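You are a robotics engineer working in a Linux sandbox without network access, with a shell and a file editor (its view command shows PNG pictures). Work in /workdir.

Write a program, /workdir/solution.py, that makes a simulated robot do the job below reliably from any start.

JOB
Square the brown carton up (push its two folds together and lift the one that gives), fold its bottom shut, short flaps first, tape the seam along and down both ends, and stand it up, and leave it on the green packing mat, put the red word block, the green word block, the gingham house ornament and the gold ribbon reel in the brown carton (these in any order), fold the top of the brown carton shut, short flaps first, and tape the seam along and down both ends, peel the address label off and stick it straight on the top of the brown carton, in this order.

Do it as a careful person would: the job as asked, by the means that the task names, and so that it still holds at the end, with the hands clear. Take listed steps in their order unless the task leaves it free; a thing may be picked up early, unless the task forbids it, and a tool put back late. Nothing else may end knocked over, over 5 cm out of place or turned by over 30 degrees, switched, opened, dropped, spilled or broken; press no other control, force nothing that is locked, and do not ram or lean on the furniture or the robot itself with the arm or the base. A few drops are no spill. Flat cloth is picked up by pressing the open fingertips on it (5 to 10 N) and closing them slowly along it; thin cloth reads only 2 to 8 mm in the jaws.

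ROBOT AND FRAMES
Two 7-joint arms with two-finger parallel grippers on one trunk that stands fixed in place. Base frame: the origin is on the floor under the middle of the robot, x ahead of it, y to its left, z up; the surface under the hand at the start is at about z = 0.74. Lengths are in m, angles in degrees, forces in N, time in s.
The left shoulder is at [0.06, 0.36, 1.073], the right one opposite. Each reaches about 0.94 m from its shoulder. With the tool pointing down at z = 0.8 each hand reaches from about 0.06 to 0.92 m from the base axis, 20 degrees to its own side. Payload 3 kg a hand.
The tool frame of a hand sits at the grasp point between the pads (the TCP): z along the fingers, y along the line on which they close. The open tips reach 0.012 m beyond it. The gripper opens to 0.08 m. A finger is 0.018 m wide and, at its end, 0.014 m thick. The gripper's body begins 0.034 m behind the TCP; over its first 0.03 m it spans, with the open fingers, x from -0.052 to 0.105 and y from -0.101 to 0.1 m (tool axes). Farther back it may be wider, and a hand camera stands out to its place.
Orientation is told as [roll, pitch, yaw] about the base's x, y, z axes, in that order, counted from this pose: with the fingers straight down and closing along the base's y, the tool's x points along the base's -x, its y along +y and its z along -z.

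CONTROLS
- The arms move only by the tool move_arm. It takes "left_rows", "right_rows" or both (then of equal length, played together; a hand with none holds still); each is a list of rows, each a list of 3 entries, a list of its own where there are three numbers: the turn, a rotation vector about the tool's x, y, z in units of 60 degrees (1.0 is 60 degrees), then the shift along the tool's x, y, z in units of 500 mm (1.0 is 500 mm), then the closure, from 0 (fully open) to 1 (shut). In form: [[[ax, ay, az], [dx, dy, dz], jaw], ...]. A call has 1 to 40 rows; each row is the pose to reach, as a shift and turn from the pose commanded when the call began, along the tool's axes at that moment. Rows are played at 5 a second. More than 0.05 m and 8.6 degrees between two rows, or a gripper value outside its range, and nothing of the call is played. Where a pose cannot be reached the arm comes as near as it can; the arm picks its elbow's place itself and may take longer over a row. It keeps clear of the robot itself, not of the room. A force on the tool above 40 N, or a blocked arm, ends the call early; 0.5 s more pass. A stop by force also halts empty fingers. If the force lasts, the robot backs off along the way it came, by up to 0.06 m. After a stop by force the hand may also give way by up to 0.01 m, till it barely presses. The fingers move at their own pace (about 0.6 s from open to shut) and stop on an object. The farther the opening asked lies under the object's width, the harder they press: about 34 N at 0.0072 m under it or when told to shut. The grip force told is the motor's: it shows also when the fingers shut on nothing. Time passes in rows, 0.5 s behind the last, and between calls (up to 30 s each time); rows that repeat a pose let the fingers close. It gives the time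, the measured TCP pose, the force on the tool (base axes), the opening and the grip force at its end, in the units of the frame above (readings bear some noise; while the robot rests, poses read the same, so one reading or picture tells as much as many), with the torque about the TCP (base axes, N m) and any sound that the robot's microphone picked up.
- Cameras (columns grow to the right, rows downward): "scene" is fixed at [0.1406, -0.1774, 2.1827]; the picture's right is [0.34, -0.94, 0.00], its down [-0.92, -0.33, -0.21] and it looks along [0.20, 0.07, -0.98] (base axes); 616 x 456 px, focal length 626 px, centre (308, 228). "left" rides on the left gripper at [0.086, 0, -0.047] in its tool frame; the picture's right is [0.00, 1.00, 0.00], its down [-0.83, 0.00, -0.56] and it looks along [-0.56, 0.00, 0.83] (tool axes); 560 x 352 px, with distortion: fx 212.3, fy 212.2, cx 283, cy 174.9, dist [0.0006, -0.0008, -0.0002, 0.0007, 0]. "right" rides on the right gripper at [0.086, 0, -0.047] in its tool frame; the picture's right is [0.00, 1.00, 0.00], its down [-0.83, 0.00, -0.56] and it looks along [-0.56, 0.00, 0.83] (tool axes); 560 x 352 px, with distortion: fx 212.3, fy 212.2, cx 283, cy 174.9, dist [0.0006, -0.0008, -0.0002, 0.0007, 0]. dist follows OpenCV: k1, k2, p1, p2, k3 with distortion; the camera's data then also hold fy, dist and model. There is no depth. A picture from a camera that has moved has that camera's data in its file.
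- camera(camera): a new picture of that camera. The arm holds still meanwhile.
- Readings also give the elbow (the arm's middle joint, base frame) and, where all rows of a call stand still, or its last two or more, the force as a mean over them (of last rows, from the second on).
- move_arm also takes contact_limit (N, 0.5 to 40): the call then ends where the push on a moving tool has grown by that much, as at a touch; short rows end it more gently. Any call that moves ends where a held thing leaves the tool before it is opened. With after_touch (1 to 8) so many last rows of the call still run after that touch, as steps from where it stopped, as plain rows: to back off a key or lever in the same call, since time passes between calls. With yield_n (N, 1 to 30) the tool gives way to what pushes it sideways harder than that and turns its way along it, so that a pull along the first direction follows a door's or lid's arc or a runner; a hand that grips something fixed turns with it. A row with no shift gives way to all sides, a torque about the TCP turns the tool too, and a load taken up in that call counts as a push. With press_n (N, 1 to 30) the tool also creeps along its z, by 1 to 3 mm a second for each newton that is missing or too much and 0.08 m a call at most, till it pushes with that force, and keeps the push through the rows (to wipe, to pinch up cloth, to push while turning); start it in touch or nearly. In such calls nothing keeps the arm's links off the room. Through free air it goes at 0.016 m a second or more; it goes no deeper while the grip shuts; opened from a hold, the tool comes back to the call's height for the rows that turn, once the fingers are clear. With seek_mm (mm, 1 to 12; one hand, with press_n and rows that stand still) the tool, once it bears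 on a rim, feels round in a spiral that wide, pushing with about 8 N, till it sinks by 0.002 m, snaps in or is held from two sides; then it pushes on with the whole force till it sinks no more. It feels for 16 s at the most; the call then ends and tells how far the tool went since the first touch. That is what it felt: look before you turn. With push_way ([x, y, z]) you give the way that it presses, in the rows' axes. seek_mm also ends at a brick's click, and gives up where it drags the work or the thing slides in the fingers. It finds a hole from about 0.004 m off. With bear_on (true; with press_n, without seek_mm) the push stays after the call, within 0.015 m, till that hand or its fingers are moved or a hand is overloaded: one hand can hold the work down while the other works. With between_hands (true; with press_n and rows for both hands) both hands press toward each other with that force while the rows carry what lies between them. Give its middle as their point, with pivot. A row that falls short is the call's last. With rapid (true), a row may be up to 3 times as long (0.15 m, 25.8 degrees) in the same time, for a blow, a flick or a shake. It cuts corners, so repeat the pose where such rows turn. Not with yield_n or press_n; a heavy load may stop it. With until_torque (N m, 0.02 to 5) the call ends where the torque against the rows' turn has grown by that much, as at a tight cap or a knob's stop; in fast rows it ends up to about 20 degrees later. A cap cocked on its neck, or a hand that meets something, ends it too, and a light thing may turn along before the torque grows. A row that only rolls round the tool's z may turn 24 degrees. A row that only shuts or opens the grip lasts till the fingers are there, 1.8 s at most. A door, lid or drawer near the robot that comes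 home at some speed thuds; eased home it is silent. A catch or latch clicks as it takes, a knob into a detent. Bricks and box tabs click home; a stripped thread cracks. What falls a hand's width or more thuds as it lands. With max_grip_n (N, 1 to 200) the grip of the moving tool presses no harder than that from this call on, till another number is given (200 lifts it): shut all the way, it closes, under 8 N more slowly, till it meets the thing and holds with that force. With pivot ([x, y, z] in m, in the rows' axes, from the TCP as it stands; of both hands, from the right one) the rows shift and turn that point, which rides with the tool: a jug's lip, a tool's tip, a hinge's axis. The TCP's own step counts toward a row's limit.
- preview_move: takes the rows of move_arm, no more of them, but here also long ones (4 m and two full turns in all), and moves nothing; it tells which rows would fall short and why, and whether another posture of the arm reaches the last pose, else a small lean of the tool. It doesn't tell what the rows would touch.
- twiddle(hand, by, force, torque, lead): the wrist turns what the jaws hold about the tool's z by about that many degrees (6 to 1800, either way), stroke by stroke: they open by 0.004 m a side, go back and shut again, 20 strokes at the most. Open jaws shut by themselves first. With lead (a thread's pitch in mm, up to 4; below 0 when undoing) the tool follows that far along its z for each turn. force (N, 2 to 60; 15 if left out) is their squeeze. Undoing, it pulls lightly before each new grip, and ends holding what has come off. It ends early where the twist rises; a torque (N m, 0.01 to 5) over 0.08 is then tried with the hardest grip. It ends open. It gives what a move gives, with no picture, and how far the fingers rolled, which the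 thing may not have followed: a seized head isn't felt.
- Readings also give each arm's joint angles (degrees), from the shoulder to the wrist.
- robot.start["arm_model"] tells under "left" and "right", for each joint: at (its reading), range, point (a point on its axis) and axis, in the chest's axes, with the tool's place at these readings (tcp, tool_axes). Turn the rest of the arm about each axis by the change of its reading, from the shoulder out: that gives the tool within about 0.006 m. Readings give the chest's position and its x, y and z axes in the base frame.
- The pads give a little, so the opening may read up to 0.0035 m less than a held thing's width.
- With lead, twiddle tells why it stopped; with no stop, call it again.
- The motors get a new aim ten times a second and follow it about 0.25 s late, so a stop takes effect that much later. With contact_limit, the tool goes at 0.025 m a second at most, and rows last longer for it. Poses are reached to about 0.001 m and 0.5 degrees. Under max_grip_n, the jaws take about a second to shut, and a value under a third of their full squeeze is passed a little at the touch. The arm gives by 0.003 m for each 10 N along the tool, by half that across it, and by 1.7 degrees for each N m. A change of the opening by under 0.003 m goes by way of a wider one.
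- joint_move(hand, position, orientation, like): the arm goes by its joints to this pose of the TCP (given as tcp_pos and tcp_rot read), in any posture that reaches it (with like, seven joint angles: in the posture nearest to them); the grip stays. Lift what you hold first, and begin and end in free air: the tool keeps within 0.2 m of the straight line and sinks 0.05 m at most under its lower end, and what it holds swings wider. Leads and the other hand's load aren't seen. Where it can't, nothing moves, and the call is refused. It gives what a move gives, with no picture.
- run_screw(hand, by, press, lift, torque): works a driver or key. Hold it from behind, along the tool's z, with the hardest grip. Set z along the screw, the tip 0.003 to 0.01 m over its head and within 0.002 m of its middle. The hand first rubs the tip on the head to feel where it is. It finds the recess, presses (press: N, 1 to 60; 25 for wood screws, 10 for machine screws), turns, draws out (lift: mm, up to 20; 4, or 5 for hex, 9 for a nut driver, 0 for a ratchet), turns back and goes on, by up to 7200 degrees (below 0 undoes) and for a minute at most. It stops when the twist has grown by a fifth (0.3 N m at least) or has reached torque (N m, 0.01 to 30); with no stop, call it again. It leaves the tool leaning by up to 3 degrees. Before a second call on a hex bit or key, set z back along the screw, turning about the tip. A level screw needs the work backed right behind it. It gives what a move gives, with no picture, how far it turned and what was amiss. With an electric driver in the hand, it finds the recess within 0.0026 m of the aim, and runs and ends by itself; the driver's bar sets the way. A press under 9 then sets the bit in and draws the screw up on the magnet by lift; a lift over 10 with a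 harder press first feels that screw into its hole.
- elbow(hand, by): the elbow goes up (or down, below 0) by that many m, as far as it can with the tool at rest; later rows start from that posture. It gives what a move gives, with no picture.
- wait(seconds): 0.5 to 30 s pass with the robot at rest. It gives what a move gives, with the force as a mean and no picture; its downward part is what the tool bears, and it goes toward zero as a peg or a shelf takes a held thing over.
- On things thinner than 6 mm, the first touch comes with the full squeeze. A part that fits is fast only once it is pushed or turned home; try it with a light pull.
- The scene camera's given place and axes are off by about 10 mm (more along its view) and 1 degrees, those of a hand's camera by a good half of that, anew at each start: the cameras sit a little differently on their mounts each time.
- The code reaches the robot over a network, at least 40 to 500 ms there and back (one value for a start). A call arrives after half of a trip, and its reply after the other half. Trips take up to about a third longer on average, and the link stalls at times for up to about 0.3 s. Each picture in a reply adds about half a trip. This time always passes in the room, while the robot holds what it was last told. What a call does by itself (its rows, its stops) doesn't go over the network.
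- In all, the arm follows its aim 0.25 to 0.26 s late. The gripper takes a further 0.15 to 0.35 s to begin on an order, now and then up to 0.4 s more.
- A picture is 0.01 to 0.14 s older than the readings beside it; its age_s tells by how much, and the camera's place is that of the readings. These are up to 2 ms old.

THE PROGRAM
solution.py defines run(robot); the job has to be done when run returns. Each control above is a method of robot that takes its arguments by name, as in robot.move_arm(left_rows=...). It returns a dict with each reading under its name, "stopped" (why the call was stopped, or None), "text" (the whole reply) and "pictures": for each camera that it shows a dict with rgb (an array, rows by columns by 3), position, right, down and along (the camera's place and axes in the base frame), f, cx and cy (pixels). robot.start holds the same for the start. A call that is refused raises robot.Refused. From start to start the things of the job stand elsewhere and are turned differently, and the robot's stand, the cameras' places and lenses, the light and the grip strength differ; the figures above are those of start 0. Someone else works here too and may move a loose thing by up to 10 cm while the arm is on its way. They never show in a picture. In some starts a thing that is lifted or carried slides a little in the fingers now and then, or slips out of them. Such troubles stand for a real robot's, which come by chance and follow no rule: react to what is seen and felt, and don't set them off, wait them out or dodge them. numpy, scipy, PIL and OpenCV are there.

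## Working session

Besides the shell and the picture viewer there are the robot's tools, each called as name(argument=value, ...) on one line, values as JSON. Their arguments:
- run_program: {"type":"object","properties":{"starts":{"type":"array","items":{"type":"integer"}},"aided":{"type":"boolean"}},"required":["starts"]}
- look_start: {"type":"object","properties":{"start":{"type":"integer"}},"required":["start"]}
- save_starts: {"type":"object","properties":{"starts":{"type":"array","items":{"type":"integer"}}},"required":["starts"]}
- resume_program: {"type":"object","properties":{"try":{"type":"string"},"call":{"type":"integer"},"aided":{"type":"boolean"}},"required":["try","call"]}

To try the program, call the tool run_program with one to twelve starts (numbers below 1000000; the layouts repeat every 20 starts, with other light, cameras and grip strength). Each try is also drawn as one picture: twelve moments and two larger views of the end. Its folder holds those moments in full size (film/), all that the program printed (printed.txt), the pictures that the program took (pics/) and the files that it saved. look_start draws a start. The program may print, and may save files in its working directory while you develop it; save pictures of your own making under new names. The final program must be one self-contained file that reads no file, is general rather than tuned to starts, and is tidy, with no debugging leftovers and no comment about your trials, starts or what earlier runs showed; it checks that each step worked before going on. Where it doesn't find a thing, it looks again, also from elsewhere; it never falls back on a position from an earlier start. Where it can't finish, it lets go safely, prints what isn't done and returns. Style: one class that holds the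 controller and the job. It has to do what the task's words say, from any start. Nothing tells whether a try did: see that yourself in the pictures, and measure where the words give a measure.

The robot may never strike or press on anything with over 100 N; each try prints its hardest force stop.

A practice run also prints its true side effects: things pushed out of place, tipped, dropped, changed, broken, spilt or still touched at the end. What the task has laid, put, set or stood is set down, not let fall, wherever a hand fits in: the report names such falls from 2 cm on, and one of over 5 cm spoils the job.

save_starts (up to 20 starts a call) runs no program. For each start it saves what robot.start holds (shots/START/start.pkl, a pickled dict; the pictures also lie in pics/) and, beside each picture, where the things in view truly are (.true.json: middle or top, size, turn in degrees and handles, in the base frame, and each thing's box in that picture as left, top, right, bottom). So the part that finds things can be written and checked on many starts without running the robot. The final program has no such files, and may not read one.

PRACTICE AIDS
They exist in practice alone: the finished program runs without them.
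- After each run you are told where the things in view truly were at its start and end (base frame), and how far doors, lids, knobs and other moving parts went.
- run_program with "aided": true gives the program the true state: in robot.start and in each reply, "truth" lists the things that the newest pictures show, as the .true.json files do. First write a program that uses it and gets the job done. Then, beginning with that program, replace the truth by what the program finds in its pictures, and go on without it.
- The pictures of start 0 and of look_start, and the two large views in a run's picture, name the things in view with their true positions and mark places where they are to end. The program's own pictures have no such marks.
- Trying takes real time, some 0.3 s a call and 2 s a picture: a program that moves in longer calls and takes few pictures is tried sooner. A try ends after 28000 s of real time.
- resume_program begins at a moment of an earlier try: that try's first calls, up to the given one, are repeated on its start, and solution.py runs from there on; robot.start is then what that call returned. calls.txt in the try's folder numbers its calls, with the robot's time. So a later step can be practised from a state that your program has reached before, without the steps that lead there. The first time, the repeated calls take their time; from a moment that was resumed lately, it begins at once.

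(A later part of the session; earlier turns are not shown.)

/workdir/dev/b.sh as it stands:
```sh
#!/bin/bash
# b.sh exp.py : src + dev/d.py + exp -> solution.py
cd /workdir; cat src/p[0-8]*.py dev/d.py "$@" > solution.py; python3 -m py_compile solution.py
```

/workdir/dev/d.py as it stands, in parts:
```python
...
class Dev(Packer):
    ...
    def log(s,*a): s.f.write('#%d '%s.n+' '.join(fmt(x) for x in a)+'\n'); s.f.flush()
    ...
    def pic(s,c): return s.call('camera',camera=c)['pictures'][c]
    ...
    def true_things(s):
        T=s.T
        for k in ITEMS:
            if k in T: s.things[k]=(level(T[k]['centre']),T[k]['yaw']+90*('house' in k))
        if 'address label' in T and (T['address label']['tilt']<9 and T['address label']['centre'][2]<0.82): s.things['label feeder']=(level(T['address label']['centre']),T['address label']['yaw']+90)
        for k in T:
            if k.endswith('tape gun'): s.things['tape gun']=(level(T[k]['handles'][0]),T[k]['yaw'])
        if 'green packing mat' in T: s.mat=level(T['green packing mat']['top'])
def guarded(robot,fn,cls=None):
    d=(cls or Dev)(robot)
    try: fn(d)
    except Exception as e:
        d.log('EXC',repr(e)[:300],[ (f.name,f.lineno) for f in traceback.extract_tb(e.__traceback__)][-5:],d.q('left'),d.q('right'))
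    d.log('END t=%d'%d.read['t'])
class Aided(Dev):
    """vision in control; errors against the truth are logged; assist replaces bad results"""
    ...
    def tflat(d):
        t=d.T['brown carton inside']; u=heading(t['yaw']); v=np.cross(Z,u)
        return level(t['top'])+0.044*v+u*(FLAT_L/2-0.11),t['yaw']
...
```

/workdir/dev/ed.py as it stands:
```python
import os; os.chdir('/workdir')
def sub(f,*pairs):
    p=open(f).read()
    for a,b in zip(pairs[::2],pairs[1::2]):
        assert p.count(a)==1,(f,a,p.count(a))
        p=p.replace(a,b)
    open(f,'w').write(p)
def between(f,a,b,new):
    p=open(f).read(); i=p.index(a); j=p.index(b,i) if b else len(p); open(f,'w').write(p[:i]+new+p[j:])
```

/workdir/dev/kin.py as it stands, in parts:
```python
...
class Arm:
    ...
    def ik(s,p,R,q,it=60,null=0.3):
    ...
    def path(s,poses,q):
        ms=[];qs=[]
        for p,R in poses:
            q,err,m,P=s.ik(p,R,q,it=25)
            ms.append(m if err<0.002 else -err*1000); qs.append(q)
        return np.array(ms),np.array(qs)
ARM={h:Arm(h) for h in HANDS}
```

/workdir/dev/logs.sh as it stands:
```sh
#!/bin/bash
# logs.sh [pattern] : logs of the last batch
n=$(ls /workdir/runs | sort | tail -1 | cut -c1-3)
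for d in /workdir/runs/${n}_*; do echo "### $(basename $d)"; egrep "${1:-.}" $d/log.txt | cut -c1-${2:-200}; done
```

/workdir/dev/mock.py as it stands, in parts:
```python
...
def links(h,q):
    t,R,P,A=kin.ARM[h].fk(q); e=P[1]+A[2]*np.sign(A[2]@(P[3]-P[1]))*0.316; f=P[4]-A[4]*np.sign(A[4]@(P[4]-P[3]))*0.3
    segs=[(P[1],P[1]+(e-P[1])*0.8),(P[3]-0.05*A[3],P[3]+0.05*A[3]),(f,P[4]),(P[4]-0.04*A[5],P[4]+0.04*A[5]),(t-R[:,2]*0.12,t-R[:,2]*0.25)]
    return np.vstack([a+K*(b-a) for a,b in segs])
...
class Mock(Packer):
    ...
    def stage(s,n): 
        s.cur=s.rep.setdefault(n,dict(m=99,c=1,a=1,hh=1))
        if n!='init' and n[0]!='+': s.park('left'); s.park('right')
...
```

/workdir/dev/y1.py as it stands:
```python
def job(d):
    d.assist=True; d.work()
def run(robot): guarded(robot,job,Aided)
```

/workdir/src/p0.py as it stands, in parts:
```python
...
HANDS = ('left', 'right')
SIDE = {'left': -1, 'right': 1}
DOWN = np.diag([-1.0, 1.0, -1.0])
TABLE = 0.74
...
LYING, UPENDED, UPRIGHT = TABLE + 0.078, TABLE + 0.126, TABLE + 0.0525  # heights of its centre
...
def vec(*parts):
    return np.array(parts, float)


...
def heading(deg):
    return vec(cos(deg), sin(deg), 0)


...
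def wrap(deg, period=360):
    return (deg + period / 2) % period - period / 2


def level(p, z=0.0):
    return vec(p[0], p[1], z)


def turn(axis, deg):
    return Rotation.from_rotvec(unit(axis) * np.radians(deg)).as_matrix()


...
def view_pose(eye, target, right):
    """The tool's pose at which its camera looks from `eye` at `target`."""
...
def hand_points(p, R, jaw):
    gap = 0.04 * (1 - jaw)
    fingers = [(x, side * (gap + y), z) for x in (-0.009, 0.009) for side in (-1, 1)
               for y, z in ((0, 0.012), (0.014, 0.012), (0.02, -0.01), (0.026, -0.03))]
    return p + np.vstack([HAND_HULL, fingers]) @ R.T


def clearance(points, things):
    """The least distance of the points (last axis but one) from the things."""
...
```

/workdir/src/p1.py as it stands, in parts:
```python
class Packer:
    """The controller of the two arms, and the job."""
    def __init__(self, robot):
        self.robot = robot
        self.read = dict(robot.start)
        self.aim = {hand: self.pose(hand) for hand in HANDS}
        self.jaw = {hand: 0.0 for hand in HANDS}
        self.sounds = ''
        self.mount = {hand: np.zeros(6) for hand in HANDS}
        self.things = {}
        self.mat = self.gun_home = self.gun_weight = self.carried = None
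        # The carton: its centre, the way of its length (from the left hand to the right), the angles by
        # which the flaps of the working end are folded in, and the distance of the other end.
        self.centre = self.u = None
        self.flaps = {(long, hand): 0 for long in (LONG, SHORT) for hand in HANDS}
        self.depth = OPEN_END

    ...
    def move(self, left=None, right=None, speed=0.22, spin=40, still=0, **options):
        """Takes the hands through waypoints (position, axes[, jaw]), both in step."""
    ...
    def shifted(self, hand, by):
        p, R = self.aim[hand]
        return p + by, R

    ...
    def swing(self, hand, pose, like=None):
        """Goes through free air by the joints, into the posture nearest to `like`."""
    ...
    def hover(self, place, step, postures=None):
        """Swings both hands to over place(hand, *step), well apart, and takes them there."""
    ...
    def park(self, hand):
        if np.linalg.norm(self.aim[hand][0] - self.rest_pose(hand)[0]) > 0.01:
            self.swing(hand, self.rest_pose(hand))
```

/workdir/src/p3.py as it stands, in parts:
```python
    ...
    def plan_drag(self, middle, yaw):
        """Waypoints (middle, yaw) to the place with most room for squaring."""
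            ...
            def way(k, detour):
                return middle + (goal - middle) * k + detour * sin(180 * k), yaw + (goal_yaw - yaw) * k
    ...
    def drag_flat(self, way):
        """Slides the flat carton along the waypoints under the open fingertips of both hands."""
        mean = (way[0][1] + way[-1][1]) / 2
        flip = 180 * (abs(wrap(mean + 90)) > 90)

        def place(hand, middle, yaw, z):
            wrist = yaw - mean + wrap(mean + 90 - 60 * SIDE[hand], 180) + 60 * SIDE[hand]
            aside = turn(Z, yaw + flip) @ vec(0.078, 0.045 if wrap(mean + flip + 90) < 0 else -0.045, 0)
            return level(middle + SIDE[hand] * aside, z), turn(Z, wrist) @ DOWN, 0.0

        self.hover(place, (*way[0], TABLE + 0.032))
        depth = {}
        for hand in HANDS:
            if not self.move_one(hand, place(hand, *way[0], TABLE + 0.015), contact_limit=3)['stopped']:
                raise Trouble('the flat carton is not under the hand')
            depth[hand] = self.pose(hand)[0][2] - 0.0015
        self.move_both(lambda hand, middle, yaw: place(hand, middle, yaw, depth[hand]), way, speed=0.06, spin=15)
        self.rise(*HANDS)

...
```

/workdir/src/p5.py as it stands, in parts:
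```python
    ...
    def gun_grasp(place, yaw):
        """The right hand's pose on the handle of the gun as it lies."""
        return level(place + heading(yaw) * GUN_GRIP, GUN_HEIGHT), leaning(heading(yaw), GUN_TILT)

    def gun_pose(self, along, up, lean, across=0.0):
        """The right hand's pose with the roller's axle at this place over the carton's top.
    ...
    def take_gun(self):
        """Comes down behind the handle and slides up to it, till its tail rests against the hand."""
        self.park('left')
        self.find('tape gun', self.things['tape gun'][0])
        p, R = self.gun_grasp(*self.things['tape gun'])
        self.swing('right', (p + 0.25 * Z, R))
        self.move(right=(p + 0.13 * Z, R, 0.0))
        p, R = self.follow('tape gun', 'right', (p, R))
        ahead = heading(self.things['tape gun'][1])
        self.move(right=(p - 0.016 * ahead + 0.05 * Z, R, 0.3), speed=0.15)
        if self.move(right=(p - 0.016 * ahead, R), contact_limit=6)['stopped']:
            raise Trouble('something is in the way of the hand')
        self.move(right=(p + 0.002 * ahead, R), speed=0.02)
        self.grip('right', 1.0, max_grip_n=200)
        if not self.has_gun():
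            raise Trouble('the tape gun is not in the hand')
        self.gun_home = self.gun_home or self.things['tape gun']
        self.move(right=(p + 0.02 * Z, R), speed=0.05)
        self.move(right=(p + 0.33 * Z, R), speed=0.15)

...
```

```bash
cd /workdir; sed -i 's/vec(0.078, 0.045 if wrap(mean + flip + 90) < 0 else -0.045, 0)/vec(0.085, 0.08 if wrap(mean + flip + 90) < 0 else -0.08, 0)/' src/p3.py; dev/b.sh dev/y1.py; cd dev; cat > m5.py <<'E'
from mock import *
def one(l):
    m=Mock(l); mid,yaw=Aided.tflat(m); w=m.plan_drag(mid,yaw); m.stage('d'); m.drag_flat(w); r=m.rep['d']
    return '%d: %d->%d m%d c%d a%d h%d'%(l,yaw,w[-1][1],r['m'],r['c']*1000,r['a']*1000,r['hh']*1000)
import multiprocessing as mp
with mp.Pool(2) as p: print(' | '.join(p.map(one,range(20))))
print([np.linalg.norm(links('left',vec(*a))[:,None]-links('right',vec(*b))[None],axis=-1).min() for a,b in (([56,17,-1,110,0,52,64],[91,-32,-81,137,-40,56,27]),([42,26,2,96,-1,57,-40],[-48,72,89,94,-72,88,-50]))])
E
OMP_NUM_THREADS=1 python3 m5.py; cat > k8.py <<'E'
from mock import *
A=kin.ARM['right']
for place,yaw in (((.428,-.347),3),((.40,-.475),-8),((.5,-.4),-20),((.52,-.435),21),((.46,-.555),-5)):
    p,R=Packer.gun_grasp(vec(*place,0),yaw)
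    for q0 in ([50,37,-52,147,130,27,-110],[-106,58,61,149,-129,36,72]):
        q=A.ik(p,R,q0)[0]; ms,qs=A.path([(p+Z*z,R) for z in np.arange(0,0.34,0.03)],q); print(place,ms.min().round(),qs[0].round().astype(int),qs[8].round().astype(int))
E
OMP_NUM_THREADS=1 python3 k8.py
```

```text
0: -80->-120 m19 c25 a146 h57 | 1: -73->-100 m-79 c20 a184 h53 | 2: -106->-90 m30 c45 a168 h57 | 3: -58->-105 m10 c38 a193 h53 | 4: -86->-120 m39 c27 a154 h57 | 5: -56->-90 m12 c41 a208 h53 | 6: -58->-90 m7 c31 a214 h53 | 7: -86->-85 m-20 c27 a210 h53 | 8: -66->-105 m16 c20 a182 h53 | 9: -91->-85 m37 c2 a187 h53 | 10: 6->-115 m-6 c26 a149 h88 | 11: -147->-120 m37 c6 a190 h95 | 12: -73->-90 m25 c48 a197 h53 | 13: -90->-85 m5 c35 a213 h53 | 14: -101->-105 m21 c33 a185 h57 | 15: -104->-100 m21 c36 a178 h57 | 16: -113->-105 m32 c10 a168 h57 | 17: -86->-110 m23 c25 a158 h57 | 18: -71->-80 m2 c29 a229 h53 | 19: -90->-100 m39 c38 a162 h57
[np.float64(0.17254466512555827), np.float64(0.19329320639585845)]
(0.428, -0.347) 9.0 [ 78  45 -57 148 130  30 -94] [-35 -34  44 162  51  26 -37]
(0.428, -0.347) 15.0 [ -87   63   64  150 -129   43   77] [-115   63  113  158  -79   55   50]
(0.4, -0.475) -131.0 [  57   42  -57  150  130   33 -105] [  59  -26  -62  139  136  -33 -145]
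(0.4, -0.475) 13.0 [-106   58   61  150 -129   35   70] [-135   70  111  160  -80   59   40]
(0.5, -0.4) 26.0 [ 62  50 -52 135 119  21 -69] [ 101   48 -104  147   68   40  -31]
(0.5, -0.4) 27.0 [ -84   64   65  140 -122   50   89] [-112   46  107  146  -76   49   66]
(0.52, -0.435) 26.0 [  38   36  -39  133  108   28 -115] [ 36 -13 -45 147   9  21 -38]
(0.52, -0.435) 30.0 [ -74   53   50  131 -106   16   42] [-110   47   99  143  -59   37    9]
(0.46, -0.555) 21.0 [  30   39  -46  136  116   28 -110] [ 11 -16 -37 152  -1  18 -21]
(0.46, -0.555) 26.0 [ -95   53   53  135 -116   21   57] [-129   54  102  146  -71   44   25]
```

```bash
cd /workdir; for v in "vec(0.085, 0.08, 0)" "vec(0.095, 0.065 if wrap(mean + flip + 90) < 20 else -0.065, 0)"; do sed -i "s/aside = turn(Z, yaw + flip) @ .*/aside = turn(Z, yaw + flip) @ $v/" src/p3.py; dev/b.sh dev/y1.py; (cd dev; OMP_NUM_THREADS=1 python3 m5.py | head -1); done
```

```text
0: -80->-120 m19 c25 a146 h57 | 1: -73->-100 m20 c22 a141 h57 | 2: -106->-90 m30 c45 a168 h57 | 3: -58->-105 m32 c44 a100 h57 | 4: -86->-120 m39 c27 a154 h57 | 5: -56->-90 m26 c48 a142 h57 | 6: -58->-90 m32 c15 a125 h57 | 7: -86->-85 m23 c-4 a161 h57 | 8: -66->-105 m40 c7 a142 h57 | 9: -91->-85 m45 c13 a168 h57 | 10: 6->-115 m23 c30 a6 h10 | 11: -147->-120 m37 c6 a190 h95 | 12: -73->-90 m42 c48 a148 h57 | 13: -90->-85 m33 c24 a158 h57 | 14: -101->-105 m21 c33 a185 h57 | 15: -104->-100 m21 c36 a178 h57 | 16: -113->-105 m32 c10 a168 h57 | 17: -86->-110 m23 c25 a158 h57 | 18: -71->-80 m31 c35 a140 h57 | 19: -90->-100 m39 c38 a162 h57
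0: -80->-120 m16 c20 a151 h67 | 1: -73->-100 m17 c8 a144 h68 | 2: -106->-90 m26 c39 a177 h68 | 3: -58->-105 m33 c39 a121 h67 | 4: -86->-120 m36 c27 a161 h67 | 5: -56->-90 m27 c48 a145 h68 | 6: -58->-90 m32 c13 a137 h68 | 7: -86->-85 m20 c0 a169 h68 | 8: -66->-105 m37 c0 a146 h67 | 9: -91->-85 m46 c13 a178 h68 | 10: 6->-115 m16 c28 a139 h80 | 11: -147->-120 m33 c-2 a200 h80 | 12: -73->-90 m43 c48 a154 h68 | 13: -90->-85 m30 c13 a165 h68 | 14: -101->-105 m18 c29 a196 h68 | 15: -104->-100 m18 c29 a188 h68 | 16: -113->-105 m29 c17 a177 h68 | 17: -86->-110 m20 c25 a165 h68 | 18: -71->-80 m29 c31 a143 h68 | 19: -90->-100 m35 c44 a170 h68
```

```bash
cd /workdir; PYTHONPATH=dev python3 - <<'E'
from ed import *
between('src/p3.py',"        mean = (way[0][1]","        self.hover(place, (*way[0]","""        mean = (way[0][1] + way[-1][1]) / 2

        def place(hand, middle, yaw, z):
            wrist = yaw - mean + wrap(mean + 90 - 60 * SIDE[hand], 180) + 60 * SIDE[hand]
            return level(middle + SIDE[hand] * 0.115 * heading(yaw + stagger), z), turn(Z, wrist) @ DOWN, 0.0

        costs = {}
        for stagger in (-45, -30, -15, 0, 15, 30, 45):
            poses = [place(hand, *step, TABLE + 0.02) for hand in HANDS for step in way]
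            near = min(np.linalg.norm(p[:2] - (0.06, -0.36)) for p, _, _ in poses)
            room = clearance(np.vstack([hand_points(*pose) for pose in poses]), self.things)
            askew = max(abs(wrap(yaw + stagger + 90)) for _, yaw in way)
            costs[stagger] = 0.0002 * askew + 0.5 * max(0.34 - near, 0) - min(room, 0.012)
        stagger = min(costs, key=costs.get)
""")
sub('src/p5.py',"self.swing('right', (p + 0.25 * Z, R))","self.swing('right', (p + 0.25 * Z, R), self.gun_like)")
E
cat > dev/y2.py <<'E'
def job(d):
    d.move(*(view_pose(vec(0.42,y,1.2),vec(0.53,y,TABLE),Y) for y in (0.09,-0.45))); d.pic('right'); d.true_things(); d.mat=d.mat if d.mat is not None else vec(.5,-.14,0)
    d.park('left'); d.u=heading(-145); d.centre=vec(.54,-.13,UPRIGHT)
    p,R=d.gun_grasp(*d.things['tape gun']); a=heading(d.things['tape gun'][1]); d.log(p,a)
    for like,z in (([50,37,-52,147,130,27,-110],0.1),([-106,58,61,149,-129,36,72],0.1),([-115,60,105,155,-79,55,45],0.25)):
        try:
            d.park('right'); d.swing('right',(p+z*Z,R),like); d.log('pre',d.q('right'),d.read['right_elbow'])
            for pose in ((p-0.016*a+0.05*Z,R,0.3),(p-0.016*a,R),(p,R),(p+0.15*Z,R),(p+0.33*Z,R),d.gun_pose(0.1,0.09,35),d.gun_pose(-0.155,0.085,30),d.gun_pose(-0.15,-0.02,3),d.gun_pose(0,0.02,-10),d.gun_pose(0.134,0,68),d.gun_pose(0.22,0.1,50,0.05),(p+0.33*Z,R),(p+0.15*Z,R),(p+0.05*Z,R)):
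                t=d.read['t']; d.move(right=pose); d.log(d.q('right'),'%.1f'%(d.read['t']-t))
        except Trouble as e: d.log(e,d.q('right')); d.move(right=d.shifted('right',0.1*Z))
def run(robot): guarded(robot,job,Aided)
E
sed -i 's/^        self.mat = self.gun_home = /        self.gun_like = self.mat = self.gun_home = /' src/p1.py; dev/b.sh dev/y2.py; (cd dev; OMP_NUM_THREADS=1 python3 m5.py | head -1)
```

```text
0: -80->-120 m9 c10 a173 h20 | 1: -73->-100 m16 c3 a147 h65 | 2: -106->-90 m19 c31 a205 h20 | 3: -58->-105 m17 c31 a180 h20 | 4: -86->-120 m29 c15 a187 h20 | 5: -56->-90 m19 c37 a211 h20 | 6: -58->-90 m14 c29 a194 h20 | 7: -86->-85 m8 c11 a220 h25 | 8: -66->-105 m16 c23 a176 h47 | 9: -91->-85 m51 c28 a209 h20 | 10: 6->-115 m17 c32 a136 h64 | 11: -147->-120 m37 c10 a185 h94 | 12: -73->-90 m32 c27 a229 h20 | 13: -90->-85 m18 c27 a214 h25 | 14: -101->-105 m11 c27 a227 h20 | 15: -104->-100 m11 c27 a217 h20 | 16: -113->-105 m22 c18 a205 h20 | 17: -86->-110 m13 c21 a192 h20 | 18: -71->-80 m11 c15 a209 h20 | 19: -90->-100 m22 c39 a224 h25
```

run_program(starts=[41,49], aided=true)

```text
start 41: the program ran to its end; ended at 83 s after 39 calls; force stops 0; side effects: none; picture: runs/059_start41/film.png
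truly, at the start (base frame, m): brown carton middle [0.397, -0.161, 0.742], turned -73.0 degrees; green packing mat top [0.466, -0.185, 0.74], turned -90.0 degrees; red word block middle [0.34, 0.088, 0.758], turned -98.0 degrees; brown carton inside top [0.354, -0.174, 0.818], turned -73.0 degrees; green word block middle [0.342, 0.201, 0.758], turned 87.0 degrees; gingham house ornament middle [0.513, 0.035, 0.751], turned -8.0 degrees; gold ribbon reel middle [0.44, 0.174, 0.754], turned -46.0 degrees; address label middle [0.633, 0.122, 0.815], turned -73.0 degrees; label feeder middle [0.669, 0.134, 0.777], turned -73.0 degrees; brown carton back top flap middle [0.526, -0.278, 0.751], turned to 0.0 degrees (shut 90.0, open 0.0); carton leaflet middle [0.827, -0.265, 0.873], turned -84.0 degrees; red tape gun middle [0.493, -0.475, 0.769], turned -8.0 degrees; brown carton back wall middle [0.441, -0.304, 0.751], turned to 178.0 degrees (shut 90.0, open 0.0); brown carton front top flap middle [0.482, -0.134, 0.742], turned to 0.0 degrees (shut 90.0, open 0.0); brown carton back bottom flap middle [0.356, -0.33, 0.751], turned to 0.0 degrees (shut 90.0, open 0.0); brown carton left top flap middle [0.468, -0.102, 0.748], turned to 0.0 degrees (shut 90.0, open 0.0)
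truly, at the end (base frame, m): brown carton middle [0.397, -0.161, 0.742], turned -73.0 degrees; green packing mat top [0.466, -0.185, 0.74], turned -90.0 degrees; red word block middle [0.34, 0.088, 0.758], turned -98.0 degrees; brown carton inside top [0.354, -0.174, 0.818], turned -73.0 degrees; gingham house ornament middle [0.513, 0.035, 0.751], turned -8.0 degrees; address label middle [0.633, 0.122, 0.815], turned -73.0 degrees; red tape gun middle [0.479, -0.535, 0.769], turned 27.0 degrees; brown carton back bottom flap middle [0.356, -0.33, 0.751], turned to 0.0 degrees (shut 90.0, open 0.0); brown carton back wall middle [0.441, -0.304, 0.751], turned to 178.0 degrees (shut 90.0, open 0.0); brown carton back top flap middle [0.526, -0.278, 0.751], turned to 0.0 degrees (shut 90.0, open 0.0); label feeder middle [0.669, 0.134, 0.777], turned -73.0 degrees; brown carton front bottom flap middle [0.312, -0.187, 0.742], turned to 0.0 degrees (shut 90.0, open 0.0); brown carton left bottom flap middle [0.305, -0.152, 0.748], turned to 0.0 degrees (shut 90.0, open 0.0); brown carton front top flap middle [0.482, -0.134, 0.742], turned to 0.0 degrees (shut 90.0, open 0.0); brown carton left wall middle [0.386, -0.127, 0.748], turned to 2.0 degrees (shut 90.0, open 0.0); red t-shirt middle [0.427, -0.862, 0.762], its own corners (two of the hem, then the upper outer ends) [[0.483, -0.817, 0.756], [0.48, -0.849, 0.741], [0.423, -0.834, 0.741], [0.48, -0.966, 0.741]], the middle of its top edge [0.392, -0.878, 0.744], 23% lying open
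truly, parts that move: brown carton back top flap turns from 90 (shut) to 0 (open) degrees: 0 at the start, 0 to 0 on the way, 0 at the end; brown carton back wall turns from 90 (shut) to 0 (open) degrees: 178 at the start, 178 to 178 on the way, 178 at the end; brown carton front top flap turns from 90 (shut) to 0 (open) degrees: 0 at the start, 0 to 0 on the way, 0 at the end; brown carton back bottom flap turns from 90 (shut) to 0 (open) degrees: 0 at the start, 0 to 0 on the way, 0 at the end; brown carton left top flap turns from 90 (shut) to 0 (open) degrees: 0 at the start, 0 to 0 on the way, 0 at the end; brown carton front bottom flap turns from 90 (shut) to 0 (open) degrees: 0 at the start, 0 to 0 on the way, 0 at the end; brown carton left bottom flap turns from 90 (shut) to 0 (open) degrees: 0 at the start, 0 to 0 on the way, 0 at the end; brown carton left wall turns from 90 (shut) to 0 (open) degrees: 2 at the start, 2 to 2 on the way, 2 at the end

start 49: the program ran to its end; ended at 110 s after 51 calls; force stops 0; side effects: none; picture: runs/059_start49/film.png
truly, at the start (base frame, m): brown carton middle [0.625, -0.002, 0.742], turned -91.0 degrees; green packing mat top [0.516, -0.085, 0.74], turned -90.0 degrees; red word block middle [0.438, 0.134, 0.758], turned -152.0 degrees; brown carton inside top [0.58, -0.002, 0.818], turned -91.0 degrees; green word block middle [0.446, 0.38, 0.758], turned 58.0 degrees; gingham house ornament middle [0.552, 0.314, 0.751], turned -9.0 degrees; gold ribbon reel middle [0.391, 0.261, 0.754], turned -7.0 degrees; address label middle [0.693, 0.223, 0.815], turned -82.0 degrees; brown carton front bottom flap middle [0.536, -0.001, 0.742], turned to 0.0 degrees (shut 90.0, open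 0.0); brown carton left bottom flap middle [0.54, 0.034, 0.748], turned to 0.0 degrees (shut 90.0, open 0.0); brown carton back bottom flap middle [0.534, -0.151, 0.751], turned to 0.0 degrees (shut 90.0, open 0.0); label feeder middle [0.731, 0.228, 0.777], turned -82.0 degrees; brown carton left wall middle [0.625, 0.033, 0.748], turned to 2.0 degrees (shut 90.0, open 0.0); brown carton back wall middle [0.623, -0.152, 0.751], turned to 178.0 degrees (shut 90.0, open 0.0); red tape gun middle [0.521, -0.325, 0.769], turned 3.0 degrees; brown carton left top flap middle [0.71, 0.032, 0.748], turned to 0.0 degrees (shut 90.0, open 0.0)
truly, at the end (base frame, m): brown carton middle [0.625, -0.001, 0.742], turned -90.0 degrees; green packing mat top [0.516, -0.085, 0.74], turned -90.0 degrees; red word block middle [0.438, 0.134, 0.758], turned -152.0 degrees; brown carton inside top [0.58, -0.001, 0.818], turned -90.0 degrees; green word block middle [0.446, 0.38, 0.758], turned 58.0 degrees; gingham house ornament middle [0.552, 0.314, 0.751], turned -9.0 degrees; gold ribbon reel middle [0.391, 0.261, 0.754], turned -7.0 degrees; address label middle [0.693, 0.223, 0.815], turned -82.0 degrees; red tape gun middle [0.526, -0.325, 0.769], turned 3.0 degrees; brown carton right bottom flap middle [0.539, -0.186, 0.744], turned to -0.0 degrees (shut 90.0, open 0.0); brown carton back bottom flap middle [0.535, -0.151, 0.751], turned to 0.0 degrees (shut 90.0, open 0.0); brown carton back wall middle [0.624, -0.151, 0.751], turned to 178.0 degrees (shut 90.0, open 0.0); brown carton back top flap middle [0.713, -0.152, 0.751], turned to 0.0 degrees (shut 90.0, open 0.0); brown carton front bottom flap middle [0.536, -0.001, 0.742], turned to 0.0 degrees (shut 90.0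, open 0.0); brown carton left bottom flap middle [0.54, 0.034, 0.748], turned to 0.0 degrees (shut 90.0, open 0.0); brown carton left wall middle [0.625, 0.034, 0.748], turned to 2.0 degrees (shut 90.0, open 0.0)
truly, parts that move: brown carton front bottom flap turns from 90 (shut) to 0 (open) degrees: 0 at the start, 0 to 0 on the way, 0 at the end; brown carton left bottom flap turns from 90 (shut) to 0 (open) degrees: 0 at the start, 0 to 0 on the way, 0 at the end; brown carton back bottom flap turns from 90 (shut) to 0 (open) degrees: 0 at the start, 0 to 0 on the way, 0 at the end; brown carton left wall turns from 90 (shut) to 0 (open) degrees: 2 at the start, 2 to 2 on the way, 2 at the end; brown carton back wall turns from 90 (shut) to 0 (open) degrees: 178 at the start, 178 to 178 on the way, 178 at the end; brown carton left top flap turns from 90 (shut) to 0 (open) degrees: 0 at the start, 0 to 0 on the way, 0 at the end; brown carton back top flap turns from 90 (shut) to 0 (open) degrees: 0 at the start, 0 to 0 on the way, 0 at the end; brown carton front top flap turns from 90 (shut) to 0 (open) degrees: 0 at the start, 0 to 0 on the way, 0 at the end
```

```bash
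cd /workdir; dev/logs.sh . 170 | sed 's/^#[0-9]* //' | tr '\n' ' ' | sed 's/ pre/\npre/g; s/###/\n###/g'
```

```text
### 059_start41 [0.443,-0.485,0.769] [0.99,-0.139,0.]
pre [60,7,-65,154,108,5,-103] [0.1625, -0.336, 1.3834] [57,24,-62,154,124,20,-111] 1.0 [52,37,-54,151,132,30,-113] 1.1 [51,37,-54,149,130,29,-111] 0.9 [99,33,-105,160,90,29,-75] 1.9 [109,57,-135,154,58,59,-52] 1.7 [114,31,-132,143,64,120,-2] 3.0 [138,-32,-117,103,42,73,36] 2.3 [159,-59,-124,73,18,81,71] 2.2 [144,-44,-120,95,24,84,77] 2.1 [50,-45,-92,166,18,70,-24] 2.8 [23,-51,-61,156,21,96,9] 1.5 [10,-44,-30,158,-27,39,8] 3.1 [13,-12,-42,168,-32,-3,10] 1.6 [75,-40,-114,152,-121,21,76] 2.5
pre [-125,65,83,159,-109,47,52] [-0.039, -0.645, 1.1956] [-123,67,72,159,-121,46,56] 1.1 [-118,70,63,155,-131,46,59] 1.1 [-115,71,64,152,-129,46,59] 0.8 [-131,64,94,161,-97,48,47] 1.5 [-135,71,126,153,-64,67,34] 1.7 [-107,76,107,151,1,66,58] 3.1 [-54,66,89,106,2,61,62] 2.1 [-26,70,71,72,2,80,80] 1.4 [-44,60,76,96,7,80,89] 1.3 [-136,79,74,167,-18,69,8] 2.7 [-145,81,106,158,2,90,34] 1.5 [-143,63,129,154,-57,58,30] 3.0 [-132,43,95,160,-90,28,48] 1.8 [-112,50,69,154,-119,30,67] 1.5
pre [-137,68,114,160,-76,57,38] [-0.0937, -0.606, 1.221]  ! right hand out of reach, approached as far as the arm can: row 4 (row 4: the arm would meet the robot's body; short by 0.031 m and 0.0 degrees) a pose is out of reach [-126,-7,90,162,-76,-18,52] END t=83 
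### 059_start49 [0.473,-0.345,0.769] [0.999,0.052,0.]
pre [69,10,-52,150,112,1,-96] [0.1566, -0.2866, 1.3785] [72,23,-54,150,128,13,-107] 1.7 [69,36,-50,148,136,22,-108] 1.1 [67,36,-49,145,133,22,-105] 1.0 [118,27,-101,158,86,19,-63] 2.1 [130,55,-132,154,55,54,-40] 1.7 [124,26,-140,144,62,115,1] 3.2 [143,-28,-124,103,47,76,34] 2.3 [160,-59,-125,72,19,82,71] 1.6 [144,-43,-121,96,25,84,76] 1.5 [50,-42,-92,166,21,71,-26] 2.8 [22,-50,-60,156,21,97,8] 1.6 [18,-39,-16,158,-17,36,12] 3.1 [7,-9,-12,167,-25,-4,18] 1.8 [-15,17,20,164,12,-26,-13] 1.7
pre [-99,48,83,156,-107,36,70] [0.0999, -0.6115, 1.2735] [-94,52,73,156,-121,38,77] 1.2 [-87,58,63,152,-131,41,81] 1.1 [-86,60,63,150,-129,41,79] 1.0 [-109,47,96,159,-94,37,61] 1.6 [-119,61,129,153,-61,60,42] 1.7 [-107,78,107,151,-1,65,59] 3.2 [-54,68,90,106,0,60,63] 2.3 [-27,71,72,73,0,79,80] 1.6 [-45,61,77,96,6,80,90] 1.5 [-136,80,74,166,-19,70,9] 2.9 [-144,82,106,158,2,90,35] 1.6 [-129,52,134,154,-52,51,36] 3.3 [-122,17,109,160,-78,8,58] 1.8 [-132,-28,124,159,-48,-33,47] 1.6
pre [-116,62,115,158,-76,55,49] [0.012, -0.6303, 1.2526] [-96,58,73,157,-121,43,73] 1.7 [-90,63,64,153,-131,44,77] 1.2 [-88,64,64,150,-129,44,76] 1.0 [-108,54,95,159,-96,43,60] 1.6 [-117,64,127,153,-64,63,43] 1.9 [-106,82,106,151,-4,66,63] 3.2 [-54,71,92,106,-4,61,66] 2.2 [-28,73,75,73,-3,79,82] 1.6 [-46,64,80,96,2,79,92] 1.3 [-138,84,72,166,-23,71,12] 2.7 [-144,82,105,157,1,90,36] 1.7 [-128,53,134,154,-52,52,36] 3.2 [-120,18,107,159,-79,10,58] 1.8 [-132,-28,124,160,-48,-33,47] 1.5 END t=110 
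```

```bash
cd /workdir; ls; wc -l src/*.py dev/*.py
```

```text
__pycache__
dev
last
pics
runs
shots
solution.py
src
src_bak5
start0
view
   251 src/p0.py
   147 src/p1.py
   285 src/p2.py
   150 src/p3.py
   141 src/p4.py
   137 src/p5.py
   121 src/p6.py
    90 src/p7.py
    81 src/p8.py
     4 src/p9.py
    14 dev/base0.py
   115 dev/core.py
   151 dev/d.py
    24 dev/e1.py
    28 dev/e10.py
    34 dev/e2.py
    27 dev/e3.py
    26 dev/e4.py
    20 dev/e5.py
     6 dev/e6.py
     8 dev/e7.py
     7 dev/e8.py
    23 dev/e9.py
     9 dev/ed.py
    13 dev/k1.py
    18 dev/k2.py
    13 dev/k3.py
    33 dev/k4.py
     6 dev/k5.py
    18 dev/k6.py
     5 dev/k7.py
     6 dev/k8.py
    45 dev/kin.py
    16 dev/lay.py
     6 dev/lay2.py
     8 dev/lay3.py
   141 dev/lib.py
    35 dev/m1.py
    18 dev/m2.py
    16 dev/m3.py
    30 dev/m4.py
     7 dev/m5.py
    68 dev/mock.py
    17 dev/mont.py
     8 dev/q1.py
    20 dev/q2.py
     5 dev/q3.py
    34 dev/s1.py
    24 dev/s2.py
    28 dev/s3.py
     5 dev/tr.py
    17 dev/v0.py
    25 dev/v1.py
     7 dev/v2.py
    14 dev/v3.py
    19 dev/v4.py
    13 dev/v5.py
     7 dev/v6.py
    19 dev/vh.py
    36 dev/vt.py
     1 dev/x0.py
    12 dev/x1.py
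     8 dev/x2.py
    10 dev/x3.py
    18 dev/x4.py
    14 dev/x5.py
     3 dev/y1.py
    11 dev/y2.py
  2776 total
```

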